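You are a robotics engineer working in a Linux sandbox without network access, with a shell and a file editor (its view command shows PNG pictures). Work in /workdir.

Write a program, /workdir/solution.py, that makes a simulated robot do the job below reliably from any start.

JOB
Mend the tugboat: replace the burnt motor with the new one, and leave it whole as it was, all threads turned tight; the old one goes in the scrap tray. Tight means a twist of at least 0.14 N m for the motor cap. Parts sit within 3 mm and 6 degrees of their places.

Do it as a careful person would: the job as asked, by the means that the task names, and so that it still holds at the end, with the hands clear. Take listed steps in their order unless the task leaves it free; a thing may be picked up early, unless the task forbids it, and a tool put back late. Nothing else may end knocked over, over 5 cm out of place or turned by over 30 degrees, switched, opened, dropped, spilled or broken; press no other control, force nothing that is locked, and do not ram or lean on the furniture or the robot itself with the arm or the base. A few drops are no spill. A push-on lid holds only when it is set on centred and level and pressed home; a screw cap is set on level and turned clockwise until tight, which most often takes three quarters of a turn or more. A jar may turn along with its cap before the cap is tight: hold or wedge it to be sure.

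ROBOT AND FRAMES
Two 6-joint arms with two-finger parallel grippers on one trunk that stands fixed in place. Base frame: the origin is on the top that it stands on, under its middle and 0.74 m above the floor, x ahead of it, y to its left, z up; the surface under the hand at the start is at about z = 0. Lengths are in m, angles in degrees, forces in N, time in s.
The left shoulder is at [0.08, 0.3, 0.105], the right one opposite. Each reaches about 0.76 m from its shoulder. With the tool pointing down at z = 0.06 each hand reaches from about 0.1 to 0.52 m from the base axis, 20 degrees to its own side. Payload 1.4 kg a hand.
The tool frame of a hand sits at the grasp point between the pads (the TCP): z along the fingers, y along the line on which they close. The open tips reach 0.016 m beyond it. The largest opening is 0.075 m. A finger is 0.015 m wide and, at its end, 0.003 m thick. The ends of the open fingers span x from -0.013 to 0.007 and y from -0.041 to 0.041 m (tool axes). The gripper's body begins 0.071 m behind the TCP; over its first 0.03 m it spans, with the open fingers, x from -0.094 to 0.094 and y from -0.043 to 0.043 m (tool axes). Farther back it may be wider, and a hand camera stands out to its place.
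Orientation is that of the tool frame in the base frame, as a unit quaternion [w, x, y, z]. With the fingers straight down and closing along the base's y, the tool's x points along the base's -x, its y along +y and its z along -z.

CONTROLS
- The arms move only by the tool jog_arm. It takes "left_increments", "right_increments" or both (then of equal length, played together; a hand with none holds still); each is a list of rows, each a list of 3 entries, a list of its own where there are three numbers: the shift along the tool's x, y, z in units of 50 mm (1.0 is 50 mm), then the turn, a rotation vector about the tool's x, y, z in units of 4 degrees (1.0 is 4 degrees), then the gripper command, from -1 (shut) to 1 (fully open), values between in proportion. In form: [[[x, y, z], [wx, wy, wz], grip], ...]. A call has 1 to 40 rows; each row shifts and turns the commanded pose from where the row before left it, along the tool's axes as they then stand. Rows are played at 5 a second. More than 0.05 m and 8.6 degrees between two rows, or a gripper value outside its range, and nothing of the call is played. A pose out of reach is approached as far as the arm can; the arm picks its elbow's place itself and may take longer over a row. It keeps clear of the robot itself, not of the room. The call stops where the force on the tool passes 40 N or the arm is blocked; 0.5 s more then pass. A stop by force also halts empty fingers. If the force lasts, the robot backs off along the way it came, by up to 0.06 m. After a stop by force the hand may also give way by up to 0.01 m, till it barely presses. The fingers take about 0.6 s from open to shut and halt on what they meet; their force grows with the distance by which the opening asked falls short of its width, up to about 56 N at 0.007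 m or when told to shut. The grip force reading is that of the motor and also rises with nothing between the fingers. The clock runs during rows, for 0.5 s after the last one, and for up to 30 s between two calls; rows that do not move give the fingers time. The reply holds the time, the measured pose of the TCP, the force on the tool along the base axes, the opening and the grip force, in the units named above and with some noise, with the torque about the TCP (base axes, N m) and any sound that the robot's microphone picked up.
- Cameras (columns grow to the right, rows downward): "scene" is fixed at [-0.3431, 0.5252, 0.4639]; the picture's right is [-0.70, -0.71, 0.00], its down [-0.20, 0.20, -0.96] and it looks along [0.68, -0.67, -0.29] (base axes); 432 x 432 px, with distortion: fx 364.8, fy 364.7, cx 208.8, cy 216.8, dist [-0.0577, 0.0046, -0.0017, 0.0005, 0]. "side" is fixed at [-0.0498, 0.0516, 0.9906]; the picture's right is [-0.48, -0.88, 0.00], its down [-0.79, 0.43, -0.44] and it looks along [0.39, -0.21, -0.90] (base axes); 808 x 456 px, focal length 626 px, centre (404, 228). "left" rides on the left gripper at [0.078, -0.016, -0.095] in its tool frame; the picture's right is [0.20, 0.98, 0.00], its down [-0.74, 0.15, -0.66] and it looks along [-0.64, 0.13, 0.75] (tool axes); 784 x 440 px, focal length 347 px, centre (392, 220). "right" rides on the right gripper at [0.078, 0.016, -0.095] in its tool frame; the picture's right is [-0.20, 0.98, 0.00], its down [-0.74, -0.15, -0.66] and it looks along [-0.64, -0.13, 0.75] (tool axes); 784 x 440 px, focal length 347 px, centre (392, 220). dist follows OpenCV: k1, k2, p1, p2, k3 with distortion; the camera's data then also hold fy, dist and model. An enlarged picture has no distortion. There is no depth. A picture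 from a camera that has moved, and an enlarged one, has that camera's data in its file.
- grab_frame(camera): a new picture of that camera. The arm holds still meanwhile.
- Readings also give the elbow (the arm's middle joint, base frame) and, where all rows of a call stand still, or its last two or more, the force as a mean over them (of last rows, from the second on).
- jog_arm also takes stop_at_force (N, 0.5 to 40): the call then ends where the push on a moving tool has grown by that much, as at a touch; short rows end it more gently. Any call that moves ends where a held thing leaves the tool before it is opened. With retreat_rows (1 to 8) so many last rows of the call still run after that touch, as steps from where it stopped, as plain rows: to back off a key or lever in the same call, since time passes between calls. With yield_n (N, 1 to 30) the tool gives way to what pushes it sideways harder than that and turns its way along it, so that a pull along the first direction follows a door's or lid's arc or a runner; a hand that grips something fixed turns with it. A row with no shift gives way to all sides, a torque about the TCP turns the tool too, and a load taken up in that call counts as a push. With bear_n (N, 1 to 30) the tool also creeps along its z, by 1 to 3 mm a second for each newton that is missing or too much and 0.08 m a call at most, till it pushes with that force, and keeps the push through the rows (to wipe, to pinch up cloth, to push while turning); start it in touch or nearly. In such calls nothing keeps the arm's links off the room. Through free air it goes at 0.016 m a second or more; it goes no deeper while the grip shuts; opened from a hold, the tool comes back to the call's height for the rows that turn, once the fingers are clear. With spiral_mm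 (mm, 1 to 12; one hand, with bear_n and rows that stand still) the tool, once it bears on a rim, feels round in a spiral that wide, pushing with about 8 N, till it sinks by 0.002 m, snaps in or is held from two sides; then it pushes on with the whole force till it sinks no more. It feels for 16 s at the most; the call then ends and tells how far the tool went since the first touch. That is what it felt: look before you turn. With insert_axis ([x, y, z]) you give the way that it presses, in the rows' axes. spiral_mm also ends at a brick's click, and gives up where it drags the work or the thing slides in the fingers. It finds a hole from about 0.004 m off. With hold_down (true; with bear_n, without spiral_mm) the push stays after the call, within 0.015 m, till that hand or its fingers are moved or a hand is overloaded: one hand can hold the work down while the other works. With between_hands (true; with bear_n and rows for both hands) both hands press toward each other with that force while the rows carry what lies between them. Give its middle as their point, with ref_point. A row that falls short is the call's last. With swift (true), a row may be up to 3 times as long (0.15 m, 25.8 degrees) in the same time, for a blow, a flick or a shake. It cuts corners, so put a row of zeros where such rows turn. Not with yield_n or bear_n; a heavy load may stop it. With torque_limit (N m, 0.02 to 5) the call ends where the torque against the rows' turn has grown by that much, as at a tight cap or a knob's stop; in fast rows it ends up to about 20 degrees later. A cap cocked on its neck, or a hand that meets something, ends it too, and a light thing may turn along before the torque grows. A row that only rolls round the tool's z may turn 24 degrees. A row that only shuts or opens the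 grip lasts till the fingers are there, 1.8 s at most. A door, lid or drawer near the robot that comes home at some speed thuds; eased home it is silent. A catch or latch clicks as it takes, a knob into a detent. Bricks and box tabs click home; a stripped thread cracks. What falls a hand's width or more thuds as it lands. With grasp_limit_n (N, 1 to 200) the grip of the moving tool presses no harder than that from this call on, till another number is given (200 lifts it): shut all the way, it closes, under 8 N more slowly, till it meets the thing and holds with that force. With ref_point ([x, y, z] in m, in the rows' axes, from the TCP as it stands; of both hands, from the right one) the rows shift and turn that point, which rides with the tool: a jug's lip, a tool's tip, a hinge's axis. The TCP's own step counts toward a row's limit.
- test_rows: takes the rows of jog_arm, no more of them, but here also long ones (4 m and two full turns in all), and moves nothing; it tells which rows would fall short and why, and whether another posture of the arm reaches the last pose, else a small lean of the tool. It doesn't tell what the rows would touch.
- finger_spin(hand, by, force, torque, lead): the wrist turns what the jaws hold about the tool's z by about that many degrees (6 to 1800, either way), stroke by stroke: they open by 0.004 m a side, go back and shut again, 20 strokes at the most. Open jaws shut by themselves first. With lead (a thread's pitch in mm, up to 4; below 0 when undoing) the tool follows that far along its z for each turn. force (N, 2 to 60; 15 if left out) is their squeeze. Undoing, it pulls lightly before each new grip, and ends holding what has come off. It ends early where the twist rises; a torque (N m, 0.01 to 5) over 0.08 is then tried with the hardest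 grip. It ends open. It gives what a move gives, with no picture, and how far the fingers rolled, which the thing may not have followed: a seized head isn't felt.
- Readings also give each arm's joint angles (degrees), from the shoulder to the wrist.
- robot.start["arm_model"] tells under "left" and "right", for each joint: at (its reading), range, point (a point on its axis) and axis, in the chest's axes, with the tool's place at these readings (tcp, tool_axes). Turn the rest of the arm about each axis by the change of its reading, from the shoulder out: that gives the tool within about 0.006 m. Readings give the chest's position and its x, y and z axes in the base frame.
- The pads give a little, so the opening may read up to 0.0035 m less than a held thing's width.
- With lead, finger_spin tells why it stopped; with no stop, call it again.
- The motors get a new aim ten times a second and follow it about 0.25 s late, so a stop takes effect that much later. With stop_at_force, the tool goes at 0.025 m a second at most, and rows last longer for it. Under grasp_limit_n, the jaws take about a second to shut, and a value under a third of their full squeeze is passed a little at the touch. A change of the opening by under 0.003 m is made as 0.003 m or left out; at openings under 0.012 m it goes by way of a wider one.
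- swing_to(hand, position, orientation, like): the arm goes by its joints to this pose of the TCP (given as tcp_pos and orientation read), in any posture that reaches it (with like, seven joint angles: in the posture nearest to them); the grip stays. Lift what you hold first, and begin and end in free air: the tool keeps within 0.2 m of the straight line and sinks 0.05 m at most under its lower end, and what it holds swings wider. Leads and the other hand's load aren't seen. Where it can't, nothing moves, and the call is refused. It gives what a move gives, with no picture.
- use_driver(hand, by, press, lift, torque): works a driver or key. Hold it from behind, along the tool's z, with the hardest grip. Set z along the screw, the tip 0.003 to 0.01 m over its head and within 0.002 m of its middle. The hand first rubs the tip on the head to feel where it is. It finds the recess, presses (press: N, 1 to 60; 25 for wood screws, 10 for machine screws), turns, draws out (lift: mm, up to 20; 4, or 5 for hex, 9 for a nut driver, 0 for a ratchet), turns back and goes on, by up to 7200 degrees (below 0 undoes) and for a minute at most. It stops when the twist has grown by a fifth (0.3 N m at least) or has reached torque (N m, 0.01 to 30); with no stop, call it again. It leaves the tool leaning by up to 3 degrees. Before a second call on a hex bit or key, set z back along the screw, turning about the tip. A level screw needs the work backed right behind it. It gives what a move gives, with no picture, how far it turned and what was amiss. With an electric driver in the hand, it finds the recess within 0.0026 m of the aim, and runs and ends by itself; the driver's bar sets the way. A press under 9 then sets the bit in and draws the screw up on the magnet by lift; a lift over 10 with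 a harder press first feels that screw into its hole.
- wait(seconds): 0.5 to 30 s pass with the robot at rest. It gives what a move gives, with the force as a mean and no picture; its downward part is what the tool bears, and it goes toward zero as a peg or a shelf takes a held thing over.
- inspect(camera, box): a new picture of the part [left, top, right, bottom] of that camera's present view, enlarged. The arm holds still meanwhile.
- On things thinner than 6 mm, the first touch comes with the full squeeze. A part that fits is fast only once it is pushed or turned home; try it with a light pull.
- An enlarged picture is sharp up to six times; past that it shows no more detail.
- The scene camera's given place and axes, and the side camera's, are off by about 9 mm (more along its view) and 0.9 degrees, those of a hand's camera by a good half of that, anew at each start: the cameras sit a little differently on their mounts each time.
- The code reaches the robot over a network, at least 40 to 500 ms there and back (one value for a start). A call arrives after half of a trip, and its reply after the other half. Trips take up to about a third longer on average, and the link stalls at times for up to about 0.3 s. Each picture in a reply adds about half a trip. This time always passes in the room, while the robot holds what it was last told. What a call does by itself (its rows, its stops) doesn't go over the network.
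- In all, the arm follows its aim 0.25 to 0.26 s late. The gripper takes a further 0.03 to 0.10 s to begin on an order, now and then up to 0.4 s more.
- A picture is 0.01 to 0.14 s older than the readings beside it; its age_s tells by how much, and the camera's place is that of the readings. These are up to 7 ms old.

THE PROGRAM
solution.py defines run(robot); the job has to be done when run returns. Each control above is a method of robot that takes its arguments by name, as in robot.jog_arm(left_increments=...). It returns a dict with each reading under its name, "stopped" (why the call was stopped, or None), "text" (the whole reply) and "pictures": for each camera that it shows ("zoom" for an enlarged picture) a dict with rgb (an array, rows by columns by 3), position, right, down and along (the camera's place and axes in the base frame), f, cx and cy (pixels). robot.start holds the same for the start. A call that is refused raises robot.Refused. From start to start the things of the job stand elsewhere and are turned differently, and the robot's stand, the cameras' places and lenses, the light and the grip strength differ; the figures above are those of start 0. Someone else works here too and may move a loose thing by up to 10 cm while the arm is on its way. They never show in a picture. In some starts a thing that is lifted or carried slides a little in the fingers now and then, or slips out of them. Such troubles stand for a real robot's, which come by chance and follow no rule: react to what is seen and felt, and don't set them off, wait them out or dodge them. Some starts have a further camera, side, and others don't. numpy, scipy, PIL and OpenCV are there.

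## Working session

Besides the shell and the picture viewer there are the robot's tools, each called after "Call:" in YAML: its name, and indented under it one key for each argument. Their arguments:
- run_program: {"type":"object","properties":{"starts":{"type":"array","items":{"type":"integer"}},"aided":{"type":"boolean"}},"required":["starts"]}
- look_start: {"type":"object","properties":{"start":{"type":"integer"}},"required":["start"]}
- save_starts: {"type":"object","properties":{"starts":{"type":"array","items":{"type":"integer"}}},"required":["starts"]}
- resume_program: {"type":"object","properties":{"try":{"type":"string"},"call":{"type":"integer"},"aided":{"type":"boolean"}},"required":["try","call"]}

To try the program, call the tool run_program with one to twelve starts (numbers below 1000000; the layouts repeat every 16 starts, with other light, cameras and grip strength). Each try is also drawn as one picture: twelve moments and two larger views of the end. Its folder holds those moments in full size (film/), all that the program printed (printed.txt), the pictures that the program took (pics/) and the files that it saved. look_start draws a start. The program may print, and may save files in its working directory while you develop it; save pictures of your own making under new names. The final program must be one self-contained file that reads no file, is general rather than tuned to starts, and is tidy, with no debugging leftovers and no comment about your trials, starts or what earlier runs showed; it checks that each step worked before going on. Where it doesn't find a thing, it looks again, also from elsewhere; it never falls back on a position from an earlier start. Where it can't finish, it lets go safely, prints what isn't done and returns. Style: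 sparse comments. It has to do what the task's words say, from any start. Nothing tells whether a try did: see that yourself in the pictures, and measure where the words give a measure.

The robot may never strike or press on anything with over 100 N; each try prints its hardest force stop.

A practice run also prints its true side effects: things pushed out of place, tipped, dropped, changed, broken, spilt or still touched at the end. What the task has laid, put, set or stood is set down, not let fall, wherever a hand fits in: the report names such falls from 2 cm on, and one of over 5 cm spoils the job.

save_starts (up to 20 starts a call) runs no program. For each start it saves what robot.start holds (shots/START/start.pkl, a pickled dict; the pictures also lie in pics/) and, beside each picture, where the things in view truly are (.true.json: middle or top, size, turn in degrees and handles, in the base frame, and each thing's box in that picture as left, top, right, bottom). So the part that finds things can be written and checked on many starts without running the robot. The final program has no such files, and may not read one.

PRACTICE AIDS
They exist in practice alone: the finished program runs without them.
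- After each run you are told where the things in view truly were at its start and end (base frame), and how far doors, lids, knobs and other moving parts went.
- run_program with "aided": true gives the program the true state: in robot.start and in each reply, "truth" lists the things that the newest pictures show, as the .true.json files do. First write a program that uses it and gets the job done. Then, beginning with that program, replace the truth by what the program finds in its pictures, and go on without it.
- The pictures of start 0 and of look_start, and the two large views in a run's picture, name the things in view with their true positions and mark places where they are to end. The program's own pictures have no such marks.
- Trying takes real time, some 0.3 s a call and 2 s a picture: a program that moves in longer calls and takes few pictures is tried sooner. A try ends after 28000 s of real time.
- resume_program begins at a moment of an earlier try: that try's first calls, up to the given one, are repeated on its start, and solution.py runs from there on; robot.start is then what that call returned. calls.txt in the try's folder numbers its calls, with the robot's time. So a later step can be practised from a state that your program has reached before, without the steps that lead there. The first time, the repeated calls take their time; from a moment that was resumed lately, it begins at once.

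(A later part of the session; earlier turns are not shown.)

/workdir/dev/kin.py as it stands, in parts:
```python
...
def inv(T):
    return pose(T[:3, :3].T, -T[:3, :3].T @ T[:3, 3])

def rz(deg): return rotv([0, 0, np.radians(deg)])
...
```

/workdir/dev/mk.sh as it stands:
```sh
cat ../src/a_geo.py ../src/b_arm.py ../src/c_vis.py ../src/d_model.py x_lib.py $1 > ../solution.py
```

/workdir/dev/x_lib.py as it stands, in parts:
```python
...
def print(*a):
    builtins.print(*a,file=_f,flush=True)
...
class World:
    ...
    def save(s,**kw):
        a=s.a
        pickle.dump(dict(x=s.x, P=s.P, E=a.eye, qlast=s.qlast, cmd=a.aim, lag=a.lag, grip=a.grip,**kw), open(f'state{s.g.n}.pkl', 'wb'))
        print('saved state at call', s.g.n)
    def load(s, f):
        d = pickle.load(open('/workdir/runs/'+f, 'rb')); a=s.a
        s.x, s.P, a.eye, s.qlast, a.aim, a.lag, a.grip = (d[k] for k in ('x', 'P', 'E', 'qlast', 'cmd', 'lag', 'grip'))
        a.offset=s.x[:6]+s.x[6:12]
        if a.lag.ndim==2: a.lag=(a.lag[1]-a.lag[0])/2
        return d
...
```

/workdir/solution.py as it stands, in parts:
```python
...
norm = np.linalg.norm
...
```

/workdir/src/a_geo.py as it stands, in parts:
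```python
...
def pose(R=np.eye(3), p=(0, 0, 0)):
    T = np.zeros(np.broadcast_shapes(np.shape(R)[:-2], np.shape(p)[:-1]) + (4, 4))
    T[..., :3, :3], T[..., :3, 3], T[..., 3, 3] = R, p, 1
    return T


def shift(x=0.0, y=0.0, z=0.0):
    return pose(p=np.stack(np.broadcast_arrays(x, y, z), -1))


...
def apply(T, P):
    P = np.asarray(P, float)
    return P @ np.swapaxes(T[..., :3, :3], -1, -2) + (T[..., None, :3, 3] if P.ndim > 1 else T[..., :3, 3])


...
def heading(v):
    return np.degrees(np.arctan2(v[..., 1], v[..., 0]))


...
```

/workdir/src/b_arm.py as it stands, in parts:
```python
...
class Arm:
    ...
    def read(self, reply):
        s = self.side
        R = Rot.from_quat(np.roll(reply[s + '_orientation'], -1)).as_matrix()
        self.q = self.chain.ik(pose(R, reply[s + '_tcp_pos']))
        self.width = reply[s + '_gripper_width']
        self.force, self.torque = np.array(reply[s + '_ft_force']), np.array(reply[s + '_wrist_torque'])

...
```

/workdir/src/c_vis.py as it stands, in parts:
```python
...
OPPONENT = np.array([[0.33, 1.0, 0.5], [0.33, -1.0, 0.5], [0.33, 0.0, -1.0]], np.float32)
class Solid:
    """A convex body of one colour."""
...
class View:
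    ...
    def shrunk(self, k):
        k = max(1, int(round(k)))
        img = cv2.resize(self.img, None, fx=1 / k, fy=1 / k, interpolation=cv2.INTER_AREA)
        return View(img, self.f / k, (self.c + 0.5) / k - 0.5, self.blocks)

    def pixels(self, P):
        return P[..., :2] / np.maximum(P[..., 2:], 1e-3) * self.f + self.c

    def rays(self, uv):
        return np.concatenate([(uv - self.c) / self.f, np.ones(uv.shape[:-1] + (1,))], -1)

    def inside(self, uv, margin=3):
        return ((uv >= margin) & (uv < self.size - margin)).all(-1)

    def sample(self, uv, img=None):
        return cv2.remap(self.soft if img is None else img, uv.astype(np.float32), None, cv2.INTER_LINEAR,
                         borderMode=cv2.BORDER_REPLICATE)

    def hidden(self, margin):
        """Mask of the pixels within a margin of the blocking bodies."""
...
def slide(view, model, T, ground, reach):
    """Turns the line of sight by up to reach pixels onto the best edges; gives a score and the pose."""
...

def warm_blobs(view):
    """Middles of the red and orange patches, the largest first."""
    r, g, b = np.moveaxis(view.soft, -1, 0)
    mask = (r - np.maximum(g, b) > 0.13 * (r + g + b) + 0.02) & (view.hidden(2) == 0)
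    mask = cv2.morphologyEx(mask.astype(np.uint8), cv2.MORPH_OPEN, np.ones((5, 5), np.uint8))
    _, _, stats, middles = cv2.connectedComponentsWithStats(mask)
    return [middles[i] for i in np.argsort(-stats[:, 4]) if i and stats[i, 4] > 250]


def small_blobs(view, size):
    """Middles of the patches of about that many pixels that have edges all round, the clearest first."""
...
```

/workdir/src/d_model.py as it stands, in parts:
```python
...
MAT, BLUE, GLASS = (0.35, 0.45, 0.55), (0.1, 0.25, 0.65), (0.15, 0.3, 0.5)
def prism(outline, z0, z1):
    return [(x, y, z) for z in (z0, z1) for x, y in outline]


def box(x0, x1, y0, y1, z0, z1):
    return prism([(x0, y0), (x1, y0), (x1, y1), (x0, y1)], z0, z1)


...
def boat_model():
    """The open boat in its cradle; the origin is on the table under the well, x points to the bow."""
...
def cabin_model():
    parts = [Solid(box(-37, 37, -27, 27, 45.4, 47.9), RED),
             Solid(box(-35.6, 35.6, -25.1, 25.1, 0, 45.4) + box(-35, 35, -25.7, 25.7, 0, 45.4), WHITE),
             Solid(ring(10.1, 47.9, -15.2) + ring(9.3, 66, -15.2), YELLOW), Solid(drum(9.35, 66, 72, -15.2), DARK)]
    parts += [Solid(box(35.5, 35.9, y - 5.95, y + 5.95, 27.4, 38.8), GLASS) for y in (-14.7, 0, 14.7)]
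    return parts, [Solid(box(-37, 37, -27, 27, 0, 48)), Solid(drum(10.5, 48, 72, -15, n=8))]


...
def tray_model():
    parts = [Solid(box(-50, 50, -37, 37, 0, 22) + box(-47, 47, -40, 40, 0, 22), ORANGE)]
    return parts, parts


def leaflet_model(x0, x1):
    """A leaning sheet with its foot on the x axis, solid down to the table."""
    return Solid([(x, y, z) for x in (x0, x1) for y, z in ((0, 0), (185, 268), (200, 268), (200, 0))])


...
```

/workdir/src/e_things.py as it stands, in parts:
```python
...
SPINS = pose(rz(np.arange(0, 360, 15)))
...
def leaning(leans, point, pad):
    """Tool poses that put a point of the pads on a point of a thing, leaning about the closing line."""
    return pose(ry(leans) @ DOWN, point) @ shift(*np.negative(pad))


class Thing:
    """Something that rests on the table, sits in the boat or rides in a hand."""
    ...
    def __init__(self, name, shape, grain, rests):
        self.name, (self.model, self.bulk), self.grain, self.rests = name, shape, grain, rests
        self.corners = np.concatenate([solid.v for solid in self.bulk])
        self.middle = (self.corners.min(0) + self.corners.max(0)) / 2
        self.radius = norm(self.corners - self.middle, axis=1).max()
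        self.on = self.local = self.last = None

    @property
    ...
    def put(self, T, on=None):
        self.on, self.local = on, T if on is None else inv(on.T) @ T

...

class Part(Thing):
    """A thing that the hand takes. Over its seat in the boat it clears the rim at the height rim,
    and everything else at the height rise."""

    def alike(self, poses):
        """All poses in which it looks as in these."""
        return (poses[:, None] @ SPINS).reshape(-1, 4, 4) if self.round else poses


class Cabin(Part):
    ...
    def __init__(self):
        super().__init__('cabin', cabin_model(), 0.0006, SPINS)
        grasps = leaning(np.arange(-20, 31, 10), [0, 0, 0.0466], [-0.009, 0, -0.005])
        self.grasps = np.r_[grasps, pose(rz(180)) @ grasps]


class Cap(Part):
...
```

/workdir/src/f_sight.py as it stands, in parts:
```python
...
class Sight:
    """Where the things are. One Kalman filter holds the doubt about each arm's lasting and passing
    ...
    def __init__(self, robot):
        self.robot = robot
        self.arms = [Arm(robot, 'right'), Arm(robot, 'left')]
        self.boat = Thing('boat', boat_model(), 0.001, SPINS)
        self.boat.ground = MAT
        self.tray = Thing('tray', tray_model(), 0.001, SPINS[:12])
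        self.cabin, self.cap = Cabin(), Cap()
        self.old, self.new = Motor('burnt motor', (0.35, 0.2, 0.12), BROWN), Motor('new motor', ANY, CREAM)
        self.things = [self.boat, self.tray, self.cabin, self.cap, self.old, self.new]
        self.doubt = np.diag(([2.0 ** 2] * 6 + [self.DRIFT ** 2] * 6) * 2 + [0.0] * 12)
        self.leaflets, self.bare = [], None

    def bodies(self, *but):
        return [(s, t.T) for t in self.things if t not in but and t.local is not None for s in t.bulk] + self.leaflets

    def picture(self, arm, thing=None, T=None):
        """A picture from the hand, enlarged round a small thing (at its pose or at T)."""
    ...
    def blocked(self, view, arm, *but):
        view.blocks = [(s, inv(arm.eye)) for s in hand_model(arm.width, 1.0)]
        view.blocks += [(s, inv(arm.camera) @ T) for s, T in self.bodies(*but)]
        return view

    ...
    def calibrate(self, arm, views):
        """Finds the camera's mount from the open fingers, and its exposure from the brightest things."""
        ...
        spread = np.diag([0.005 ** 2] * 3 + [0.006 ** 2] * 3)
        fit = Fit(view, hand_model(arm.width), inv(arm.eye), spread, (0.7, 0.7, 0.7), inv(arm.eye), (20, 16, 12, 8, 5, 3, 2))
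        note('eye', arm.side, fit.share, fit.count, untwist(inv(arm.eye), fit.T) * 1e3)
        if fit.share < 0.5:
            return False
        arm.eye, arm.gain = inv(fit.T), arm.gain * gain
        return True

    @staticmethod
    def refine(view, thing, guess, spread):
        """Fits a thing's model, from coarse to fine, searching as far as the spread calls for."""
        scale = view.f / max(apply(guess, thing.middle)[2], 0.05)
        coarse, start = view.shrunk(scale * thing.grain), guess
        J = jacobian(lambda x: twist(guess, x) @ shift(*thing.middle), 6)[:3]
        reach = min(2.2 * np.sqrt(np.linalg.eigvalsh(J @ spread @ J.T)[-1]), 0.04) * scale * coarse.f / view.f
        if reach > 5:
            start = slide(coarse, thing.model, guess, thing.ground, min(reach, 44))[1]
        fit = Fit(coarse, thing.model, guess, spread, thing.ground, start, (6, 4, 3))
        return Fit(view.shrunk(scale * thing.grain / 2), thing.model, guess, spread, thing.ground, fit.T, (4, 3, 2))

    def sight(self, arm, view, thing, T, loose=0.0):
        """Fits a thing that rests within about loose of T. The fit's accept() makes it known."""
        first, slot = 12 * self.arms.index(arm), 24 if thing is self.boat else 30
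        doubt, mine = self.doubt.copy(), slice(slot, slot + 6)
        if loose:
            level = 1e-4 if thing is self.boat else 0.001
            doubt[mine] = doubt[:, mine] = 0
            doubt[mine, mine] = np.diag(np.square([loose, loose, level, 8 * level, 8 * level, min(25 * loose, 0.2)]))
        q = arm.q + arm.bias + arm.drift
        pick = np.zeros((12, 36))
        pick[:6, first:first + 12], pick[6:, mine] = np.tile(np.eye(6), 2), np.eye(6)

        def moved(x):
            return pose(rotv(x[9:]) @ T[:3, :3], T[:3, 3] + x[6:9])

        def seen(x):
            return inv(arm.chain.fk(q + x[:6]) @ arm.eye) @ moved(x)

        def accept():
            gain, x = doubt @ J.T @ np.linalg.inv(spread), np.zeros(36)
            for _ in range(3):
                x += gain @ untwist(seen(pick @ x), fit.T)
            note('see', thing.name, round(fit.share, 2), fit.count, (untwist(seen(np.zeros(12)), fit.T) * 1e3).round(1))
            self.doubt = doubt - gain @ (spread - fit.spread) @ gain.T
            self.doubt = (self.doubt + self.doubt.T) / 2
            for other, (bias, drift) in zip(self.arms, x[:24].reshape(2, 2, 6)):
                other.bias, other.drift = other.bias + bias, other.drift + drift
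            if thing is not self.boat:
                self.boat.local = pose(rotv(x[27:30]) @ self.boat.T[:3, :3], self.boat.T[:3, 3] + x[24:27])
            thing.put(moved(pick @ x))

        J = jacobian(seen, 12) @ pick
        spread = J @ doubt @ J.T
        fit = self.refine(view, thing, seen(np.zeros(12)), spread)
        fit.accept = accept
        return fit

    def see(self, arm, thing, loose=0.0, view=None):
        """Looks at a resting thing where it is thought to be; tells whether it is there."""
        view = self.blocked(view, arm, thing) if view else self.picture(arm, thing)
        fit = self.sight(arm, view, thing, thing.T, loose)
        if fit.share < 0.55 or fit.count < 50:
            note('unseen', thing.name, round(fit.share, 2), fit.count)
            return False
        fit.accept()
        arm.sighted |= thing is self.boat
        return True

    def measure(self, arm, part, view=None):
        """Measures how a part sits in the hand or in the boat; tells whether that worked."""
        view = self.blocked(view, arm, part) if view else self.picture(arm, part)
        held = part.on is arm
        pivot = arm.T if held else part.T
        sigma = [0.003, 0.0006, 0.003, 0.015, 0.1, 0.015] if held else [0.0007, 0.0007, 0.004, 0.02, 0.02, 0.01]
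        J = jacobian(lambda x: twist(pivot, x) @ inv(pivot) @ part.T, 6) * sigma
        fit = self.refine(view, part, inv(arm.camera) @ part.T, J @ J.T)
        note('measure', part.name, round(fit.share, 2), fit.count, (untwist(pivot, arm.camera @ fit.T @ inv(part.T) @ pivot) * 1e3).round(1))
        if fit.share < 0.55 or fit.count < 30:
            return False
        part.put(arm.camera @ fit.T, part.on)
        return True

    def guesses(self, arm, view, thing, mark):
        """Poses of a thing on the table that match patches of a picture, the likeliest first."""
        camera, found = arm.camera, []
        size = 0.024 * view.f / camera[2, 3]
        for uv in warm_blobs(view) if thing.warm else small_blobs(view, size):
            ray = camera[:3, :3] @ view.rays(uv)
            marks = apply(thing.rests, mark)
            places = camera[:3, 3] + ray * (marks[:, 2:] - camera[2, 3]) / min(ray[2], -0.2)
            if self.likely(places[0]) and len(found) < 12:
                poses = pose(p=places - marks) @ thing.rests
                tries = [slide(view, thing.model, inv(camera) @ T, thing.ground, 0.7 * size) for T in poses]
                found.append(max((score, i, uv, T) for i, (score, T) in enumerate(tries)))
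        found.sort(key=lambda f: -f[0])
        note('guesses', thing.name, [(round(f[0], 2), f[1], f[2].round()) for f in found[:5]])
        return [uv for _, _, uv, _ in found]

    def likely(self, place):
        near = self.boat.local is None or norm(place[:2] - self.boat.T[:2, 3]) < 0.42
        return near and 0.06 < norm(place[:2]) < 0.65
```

```bash
cd /workdir; python3 - <<'E'
import re
s=open('src/f_sight.py').read()
i=s.index("    def guesses(")
s=s[:i]+'''    @staticmethod
    def matches(view, camera, thing, poses, reach):
        """Resting poses shifted onto the picture's edges, each with its score, the best first."""
        found = []
        for T in poses:
            score, turned = slide(view, thing.model, inv(camera) @ T, thing.ground, reach)
            middle, ray = apply(T, thing.middle), apply(camera @ turned, thing.middle) - camera[:3, 3]
            found.append((score, pose(p=camera[:3, 3] + ray * (middle[2] - camera[2, 3]) / ray[2] - middle) @ T))
        return sorted(found, key=lambda f: -f[0])

    def search(self, arm, view, thing):
        """Looks for a thing anywhere on the table in a picture; tells whether it was found."""
        camera, view = arm.camera, self.blocked(view, arm, thing)
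        size, marks, found = 0.024 * view.f / camera[2, 3], apply(thing.rests, thing.mark), []
        for uv in warm_blobs(view, size) if thing.warm else small_blobs(view, size):
            ray = camera[:3, :3] @ view.rays(uv)
            places = camera[:3, 3] + ray * (marks[:, 2:] - camera[2, 3]) / min(ray[2], -0.2)
            near = self.boat.local is None or norm(places[0] - self.boat.place) < 0.42
            if near and norm(places[0]) < 0.65 and len(found) < 10:
                found.append(self.matches(view, camera, thing, pose(p=places - marks) @ thing.rests, 0.7 * size))
        found.sort(key=lambda f: -f[0][0])
        note('search', thing.name, [(round(f[0][0], 2), (f[0][1][:2, 3] * 1e3).round()) for f in found])
        for tries in found[:3]:
            close = view
            if thing.radius < 0.03:
                close = self.picture(arm, thing, tries[0][1])
                coarse = close.shrunk(close.f / camera[2, 3] * thing.grain * 1.5)
                tries = self.matches(coarse, arm.camera, thing, [T for _, T in tries], 14)
            fit = max((self.sight(arm, close, thing, T, 0.006) for _, T in tries[:4]), key=lambda f: f.share)
            note('try', thing.name, round(fit.share, 2), fit.count)
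            if fit.share > 0.7 and fit.count > 90:
                fit.accept()
                return True
        return False


class Chart:
    """The mat as the pictures show it, on a grid in the boat's frame."""
    CELL = 0.002

    def __init__(self):
        self.x, self.y = np.meshgrid(np.arange(-0.3, 0.3, self.CELL), np.arange(-0.2, 0.22, self.CELL))
        self.points = np.stack([self.x, self.y, 0 * self.x], -1)
        self.seen, self.bare = np.zeros((2,) + self.x.shape, bool)

    def add(self, view, T):
        uv = view.pixels(apply(T, self.points))
        seen = view.inside(uv) & (view.sample(uv, view.hidden(3)) == 0)
        near = seen & (abs(self.x) < 0.15) & (abs(self.y + 0.02) < 0.09)
        if near.sum() > 500:
            colour = np.log(view.sample(uv) + 0.02)
            colour = (colour - np.median(colour[near], 0)) @ OPPONENT
            self.seen |= seen
            self.bare |= seen & (abs(colour[..., 0]) < 0.6) & (norm(colour[..., 1:], axis=-1) < 0.13)

    def leaflets(self):
        """The leaflet stands where the mat ends behind the boat. The room on both sides is kept clear too."""
        strip = (self.y > 0.06) & (abs(self.x) < 0.22) & self.seen
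        worth, best = np.where(self.bare[strip], 1, -4), (0, 0, 0.085)
        for yaw in range(-15, 16):
            depth = (self.points[strip] @ rz(yaw))[:, 1]
            sums, feet = np.histogram(depth, 160, (0.02, 0.18), weights=worth)
            best = max(best, (sums.cumsum().max(), yaw, max(feet[sums.cumsum().argmax() + 1], 0.08)))
        T = pose(rz(best[1])) @ shift(y=best[2])
        bare = cv2.erode(self.bare.astype(np.uint8), np.ones((7, 7), np.uint8)) > 0
        beyond = apply(inv(T), self.points[bare])
        beyond = beyond[beyond[:, 1] > 0.005, 0]
        left, right = beyond[beyond < -0.04].max(initial=-0.4), beyond[beyond > 0.04].min(initial=0.4)
        note('leaflet', best, left, right)
        return [(leaflet_model(1000 * left, 1000 * right), T), (leaflet_model(-900, -370), shift(y=0.12)),
                (leaflet_model(370, 900), shift(y=0.12))]

    def clutter(self):
        """Low bodies for what else lies on the mat."""
        mask = (self.seen & ~self.bare & (abs(self.x) < 0.23) & (abs(self.y + 0.035) < 0.11)).astype(np.uint8)
        outlines, _ = cv2.findContours(cv2.morphologyEx(mask, cv2.MORPH_OPEN, np.ones((7, 7), np.uint8)),
                                       cv2.RETR_EXTERNAL, cv2.CHAIN_APPROX_SIMPLE)
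        corners = [(cv2.boxPoints(cv2.minAreaRect(o)) * self.CELL + self.points[0, 0, :2]) * 1000 for o in outlines]
        note('clutter', [c.round().tolist() for c in corners])
        return [(Solid(prism(c, 0, 14)), np.eye(4)) for c in corners]

    def spots(self, radius):
        """Places with bare mat that far round them."""
        closed = cv2.morphologyEx(self.bare.astype(np.uint8), cv2.MORPH_CLOSE, np.ones((3, 3), np.uint8))
        room = cv2.distanceTransform(closed, cv2.DIST_L2, 5) * self.CELL
        return self.points[::8, ::8][room[::8, ::8] > radius]
'''
s=s.replace("self.leaflets, self.bare = [], None","self.chart, self.fixtures = Chart(), []")
s=s.replace("return [(s, t.T) for t in self.things if t not in but and t.local is not None for s in t.bulk] + self.leaflets",
"""known = [(s, t.T) for t in self.things if t not in but and t.local is not None for s in t.bulk]
        return known + [(s, self.boat.T @ T) for s, T in self.fixtures]""")
s=s.replace("""        self.boat = Thing('boat', boat_model(), 0.001, SPINS)
        self.boat.ground = MAT
        self.tray = Thing('tray', tray_model(), 0.001, SPINS[:12])
        self.cabin, self.cap = Cabin(), Cap()
""","""        self.tray = Thing('tray', tray_model(), 0.001, SPINS[:12])
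        self.boat, self.cabin, self.cap = Boat(), Cabin(), Cap()
""")
open('src/f_sight.py','w').write(s)

s=open('src/e_things.py').read()
s=s.replace("""        self.on = self.local = self.last = None
""","""        self.mark, self.on, self.local, self.last = self.middle, None, None, None
""")
s=s.replace("""class Part(Thing):""","""class Boat(Thing):
    \"\"\"It is searched for by the red roof of its cabin, and then followed by its hull alone.\"\"\"
    ground = MAT

    def __init__(self):
        self.hull, bulk = boat_model()
        cabin = [Solid(apply(Cabin.seat, s.v) * 1000, s.colour) for s in cabin_model()[0]]
        super().__init__('boat', (self.hull + cabin, bulk), 0.001, SPINS)
        self.mark = np.array([0, 0, 0.092])


class Part(Thing):""")
s=s.replace("""        grasps = leaning(np.arange(-20, 31, 10), [0, 0, 0.0466], [-0.009, 0, -0.005])
""","""        self.mark = np.array([0, 0, 0.048])
        grasps = leaning(np.arange(-20, 31, 10), self.mark - [0, 0, 0.0014], [-0.009, 0, -0.005])
""")
open('src/e_things.py','w').write(s)

s=open('src/c_vis.py').read()
s=s.replace("def warm_blobs(view):","def warm_blobs(view, size):").replace("stats[i, 4] > 250]","stats[i, 4] > size ** 2]")
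open('src/c_vis.py','w').write(s)

s=open('src/d_model.py').read()
s=s.replace("""    return parts, parts
""","""    walls = [box(-50, 50, s * 36, s * 40, 0, 22) for s in (-1, 1)] + [box(s * 46, s * 50, -40, 40, 0, 22) for s in (-1, 1)]
    return parts, [Solid(b) for b in walls + [box(-50, 50, -40, 40, 0, 4)]]
""")
open('src/d_model.py','w').write(s)
E
cat > dev/dbg.py <<'E'
import json,pickle,glob,os,time,warnings
KEEP=[]; QUIET=False
def note(*a,keep=None):
    if keep is not None: KEEP.append(keep); del KEEP[:-400]
    elif not QUIET: print(*a)
for _n in sorted(glob.glob('/workdir/src/[a-y]_*.py')): exec(compile(open(_n).read(),_n,'exec'))
from PIL import Image
np.set_printoptions(precision=2,suppress=True,linewidth=200,legacy='1.25')
warnings.simplefilter('ignore')
def load_run(d):
    d=d if os.path.isdir(d) else '/workdir/runs/'+d
    log=pickle.load(open(d+'/log.pkl','rb'))
    files=sorted((f for f in glob.glob(d+'/pics/*.png') if not os.path.basename(f).startswith('000')),key=lambda f:int(os.path.basename(f).split('_')[0]))
    n=sum(len(l['r']['pictures']) for l in log); files=files[-n:]
    out=[];last=None;k=0
    for l in log:
        if 'left_tcp_pos' in l['r']: last=l['r']
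        for c,p in l['r']['pictures'].items():
            p=dict(p); p['file']=files[k]; k+=1
            out.append((l,last,p))
    return log,out
def rgb(p): return np.array(Image.open(p['file']).convert('RGB'))
def paint(view,scale=1):
    o=(np.clip(view.img/np.percentile(view.img,99),0,1)**0.8*255).astype('uint8')
    return cv2.resize(o,None,fx=scale,fy=scale,interpolation=cv2.INTER_CUBIC)
def draw(k,width=None):
    fit,view,outline,good=k; scale=(width or view.size[0])/view.size[0]; o=paint(view,scale)
    for p,g in zip(view.pixels(apply(fit.T,outline.points)),good):
        cv2.circle(o,tuple(((p+0.5)*scale*16-8).astype(int)),16,(0,255,0) if g else (255,0,255),-1,cv2.LINE_AA,4)
    return o
def wire(o,view,scene,scale=1,col=(0,255,255)):
    for s,T in scene:
        P=apply(T,s.v)
        if P[:,2].min()<0.001: continue
        hull=cv2.convexHull(((view.pixels(P)+0.5)*scale-0.5).astype('f4'))
        cv2.polylines(o,[(hull*16).astype('i4')],True,col,1,cv2.LINE_AA,4)
def sheet(ims,cols,out='/tmp/a.png'):
    h=max(i.shape[0] for i in ims);w=max(i.shape[1] for i in ims)
    M=np.zeros((h*((len(ims)+cols-1)//cols),w*cols,3),'uint8')
    for k,i in enumerate(ims): M[h*(k//cols):h*(k//cols)+i.shape[0],w*(k%cols):w*(k%cols)+i.shape[1]]=i
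    Image.fromarray(M).save(out)
def truth(n):
    out={}
    for f in glob.glob(f'/workdir/shots/{n}/pics/*.true.json'):
        for t in json.load(open(f))['things']: out[t['name']]=t
    return out
E
cat > dev/u1.py <<'E'
exec(open('/workdir/dev/dbg.py').read())
import sys
class Fake:
    def __init__(s,n): s.start=pickle.load(open(f'/workdir/shots/{n}/start.pkl','rb')); s.p=None
    def grab_frame(s,camera): return dict(pictures={camera:dict(s.p,rgb=rgb(s.p))})
    def inspect(s,camera,box):
        k=784/(box[2]-box[0]); M=np.array([[k,0,-box[0]*k+k/2-.5],[0,k,-box[1]*k+k/2-.5]])
        return dict(pictures={'zoom':dict(rgb=cv2.warpAffine(rgb(s.p),M,(784,440),flags=cv2.INTER_CUBIC),f=s.p['f']*k,cx=(392-box[0])*k,cy=(220-box[1])*k)})
ims=[]
for n in map(int,sys.argv[1:]):
    print('== start',n); tr=truth(n); print({k:(tr[k].get('centre'),tr[k].get('yaw')) for k in tr if any(w in k for w in('new motor','tray','hull'))})
    log,pics=load_run(f'029_start{n}'); r=Fake(n); S=Sight(r); seen={a:[] for a in S.arms}; ok=set()
    for l,last,p in pics:
        arm=S.arms[l['kw']['camera']=='left']; arm.read(last); r.p=p; t=time.time()
        v=S.picture(arm); seen[arm].append(v)
        if len(seen[arm])==1: continue
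        if arm not in ok:
            if S.calibrate(arm,seen[arm]): ok.add(arm)
            v=S.picture(arm)
        if S.boat.local is None:
            if not S.search(arm,v,S.boat): continue
            S.boat.model=S.boat.hull; S.cabin.put(S.boat.T@Cabin.seat,S.boat)
        S.see(arm,S.boat,view=v); ims.append(draw(KEEP[-1],520))
        for th in(S.tray,S.new):
            if th.local is None: S.search(arm,v,th) and (print('FOUND',th.name,th.T[:3,3],th.T[:3,2]))
        S.chart.add(S.blocked(v,arm),inv(arm.camera)@S.boat.T)
        print(arm.side,'t',round(time.time()-t,1),'boat',S.boat.T[:3,3]*1e3,heading(S.boat.T[:3,0]),arm.bias)
    S.chart.leaflets(); S.chart.clutter()
    ims.append(cv2.resize(np.uint8(np.stack([S.chart.seen*120,S.chart.bare*200,S.chart.bare*200],-1))[::-1],None,fx=1.4,fy=1.4))
sheet(ims,3)
E
python3 dev/u1.py 7 0
```

```text
== start 7
{'new motor': ([0.391, 0.028, 0.012], 91.0), 'scrap tray': ([0.227, -0.145, 0.011], -90.0)}
eye right 0.7259615384615384 151 [-3.88  0.86 -3.83 -0.51 -2.01  1.16]
search boat [(0.2, array([282.,  43.])), (0.06, array([404., -91.])), (0.05, array([ 229., -137.]))]
try boat 0.91 355
see boat 0.91 355 [ -1.1  -2.9  -4.9 -92.7  12.5  -0.8]
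see boat 0.94 272 [ 0.  -0.   0.2 -0.5 -0.6 -0.2]
search tray [(0.32, array([ 226., -143.])), (0.18, array([448., -43.]))]
try tray 0.95 76
try tray 0.6 49
search new motor [(0.24, array([ 531., -107.])), (0.24, array([549.,  23.])), (0.23, array([483.,  97.])), (0.23, array([532., -76.])), (0.22, array([ 182., -119.])), (0.22, array([639., -12.])), (0.22, array([ 183., -175.])), (0.21, array([237., -90.])), (0.2, array([ 245., -195.])), (0.19, array([157., 176.]))]
try new motor 0.26 59
try new motor 0.33 61
try new motor 0.42 36
right t 9.0 boat [285.42  45.67   0.  ] -86.7665579481845 [ 1.04 -2.38  0.74 -1.26  0.58 -3.24]
see boat 0.86 199 [-3.4  1.2 -3.7 -8.2  4.4 -5.4]
search tray [(0.3, array([ 234., -142.])), (0.2, array([445., -33.]))]
try tray 0.93 63
try tray 0.54 37
search new motor [(0.24, array([550., -69.])), (0.24, array([554., -42.])), (0.23, array([217., -91.])), (0.22, array([449., -24.])), (0.22, array([ 246., -189.])), (0.22, array([ 274., -117.])), (0.21, array([388.,  28.])), (0.2, array([447., -59.])), (0.19, array([ 404., -110.])), (0.16, array([  61., -208.]))]
try new motor 0.27 50
try new motor 0.45 34
try new motor 0.19 40
right t 4.5 boat [290.84  48.23  -0.  ] -86.00188082853028 [ 1.45 -0.28 -0.87 -1.55  0.48 -3.9 ]
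eye left 0.7988826815642458 143 [-7.21 -5.29  8.07 -1.96 -4.25  0.86]
see boat 0.92 310 [   1.3   11.8  -10.4   31.    56.  -106.6]
search tray [(0.31, array([ 237., -147.])), (0.21, array([455., -87.])), (0.15, array([508.,  59.])), (0.12, array([509., 224.]))]
try tray 0.81 48
try tray 0.43 21
try tray 0.45 37
search new motor [(0.24, array([487., 189.])), (0.23, array([486., 203.])), (0.23, array([517.,  56.])), (0.23, array([492.,  37.])), (0.22, array([ 194., -181.])), (0.22, array([556., 164.])), (0.22, array([222., -90.])), (0.21, array([543., 133.])), (0.2, array([583., -59.])), (0.18, array([  61., -204.]))]
try new motor 0.25 57
try new motor 0.26 60
try new motor 0.27 57
left t 5.8 boat [300.58  42.78   0.  ] -87.73595558947078 [ 3.35 -2.44  1.98  0.12  2.98 -2.37]
see boat 0.94 287 [ 0.8  0.8 -6.3 -6.1  8.2 -0.6]
search tray [(0.31, array([ 239., -150.]))]
try tray 0.83 48
search new motor [(0.27, array([501., 178.])), (0.27, array([529.,  35.])), (0.26, array([502., 179.])), (0.26, array([529.,  33.])), (0.23, array([573., 132.])), (0.22, array([ 198., -177.])), (0.22, array([567., 254.])), (0.21, array([258., -92.])), (0.19, array([ 100., -201.])), (0.18, array([  62., -200.]))]
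try new motor 0.35 61
try new motor 0.39 67
try new motor 0.35 62
left t 5.5 boat [306.19  39.3    0.  ] -88.64460306254313 [ 3.   -0.55  0.68 -0.17  3.45 -1.83]
leaflet (5029, -2, 0.112) -0.4 0.1958996227797345
clutter [[[136.0, -116.0], [228.0, -116.0], [228.0, -28.0], [136.0, -28.0]], [[-186.0, -138.0], [-126.0, -138.0], [-126.0, -102.0], [-186.0, -102.0]]]
== start 0
{'new motor': ([0.337, 0.005, 0.012], -49.0), 'scrap tray': ([0.227, -0.345, 0.011], -90.0)}
eye right 0.8361581920903954 148 [-1.03 -2.56  6.42  4.87 -2.78 -1.01]
search boat [(0.29, array([ 300., -163.])), (0.05, array([ 461., -132.])), (0.04, array([461.,  -6.])), (0.04, array([ 520., -114.]))]
try boat 0.97 340
see boat 0.97 340 [ -0.4   0.6  -0.6   8.2 -15.1  -9. ]
see boat 0.96 262 [ 0.  -0.   0.1 -0.6  0.4  0. ]
search tray [(0.16, array([ 507., -150.])), (0.14, array([496.,  -1.])), (0.12, array([ 562., -107.]))]
try tray 0.42 37
try tray 0.41 35
try tray 0.41 37
search new motor [(0.24, array([ 459., -178.])), (0.23, array([ 494., -165.])), (0.23, array([193., 162.])), (0.23, array([481.,  -8.])), (0.23, array([ 501., -138.])), (0.22, array([493.,   0.])), (0.22, array([ 549., -238.])), (0.22, array([539., -50.])), (0.22, array([532., -53.])), (0.19, array([-28.,  73.]))]
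try new motor 0.28 61
try new motor 0.31 68
try new motor 0.24 39
right t 14.5 boat [ 298.91 -160.65    0.  ] -91.33899971611767 [-0.85 -0.12  0.29  0.01 -0.85  0.22]
see boat 0.91 357 [  6.3   2.1  -1.2   0.9 -11.8  -6.7]
search tray [(0.2, array([ 470., -289.])), (0.16, array([ 517., -142.])), (0.12, array([ 249., -286.]))]
try tray 0.85 34
try tray 0.6 44
try tray 0.27 9
search new motor [(0.25, array([ 498., -155.])), (0.25, array([ 561., -245.])), (0.24, array([ 479., -280.])), (0.24, array([ 494., -140.])), (0.23, array([188., 162.])), (0.22, array([ 558., -315.])), (0.22, array([ 235., -296.])), (0.18, array([176.,   8.])), (0.18, array([193., -28.])), (0.18, array([ 97., 197.]))]
try new motor 0.34 63
try new motor 0.24 46
try new motor 0.32 51
right t 6.9 boat [ 297.47 -161.04    0.  ] -91.32205948880382 [-0.89 -0.44  0.54  0.32 -1.23  0.05]
eye left 0.8444444444444444 152 [ 0.11  0.18  6.89  0.11  1.77 -0.27]
see boat 0.78 106 [  1.5   1.1  -0.7  39.9   8.8 -10.6]
search tray [(0.19, array([487., -39.]))]
try tray 0.6 48
search new motor [(0.26, array([324.,  -7.])), (0.26, array([323.,  -5.])), (0.24, array([485., -37.])), (0.23, array([189., 200.])), (0.23, array([228., 233.])), (0.22, array([187., 218.])), (0.21, array([315., 230.])), (0.19, array([  49., -190.])), (0.19, array([512.,   7.])), (0.17, array([  84., -190.]))]
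try new motor 0.55 112
try new motor 0.55 112
try new motor 0.41 63
left t 5.9 boat [ 296.07 -160.15   -0.  ] -90.64682579090018 [ 1.31  0.86 -0.44  1.69  0.66 -0.12]
unseen boat 0.68 48
search tray []
search new motor [(0.28, array([323.,  -2.])), (0.27, array([323.,  -3.])), (0.2, array([226., 237.])), (0.19, array([301., 215.])), (0.18, array([358., 236.])), (0.17, array([  83., -180.])), (0.17, array([  50., -181.])), (0.17, array([ 100., -206.])), (0.16, array([192.,  36.])), (0.16, array([191., -10.]))]
try new motor 0.46 91
try new motor 0.43 84
try new motor 0.26 50
left t 4.9 boat [ 296.07 -160.15   -0.  ] -90.64682579090018 [ 1.31  0.86 -0.44  1.69  0.66 -0.12]
leaflet (4107, 4, 0.115) -0.22362213460093708 0.4
clutter [[[134.0, -62.0], [158.0, -62.0], [158.0, -28.0], [134.0, -28.0]], [[-194.0, -138.0], [-130.0, -138.0], [-130.0, -102.0], [-194.0, -102.0]]]
```

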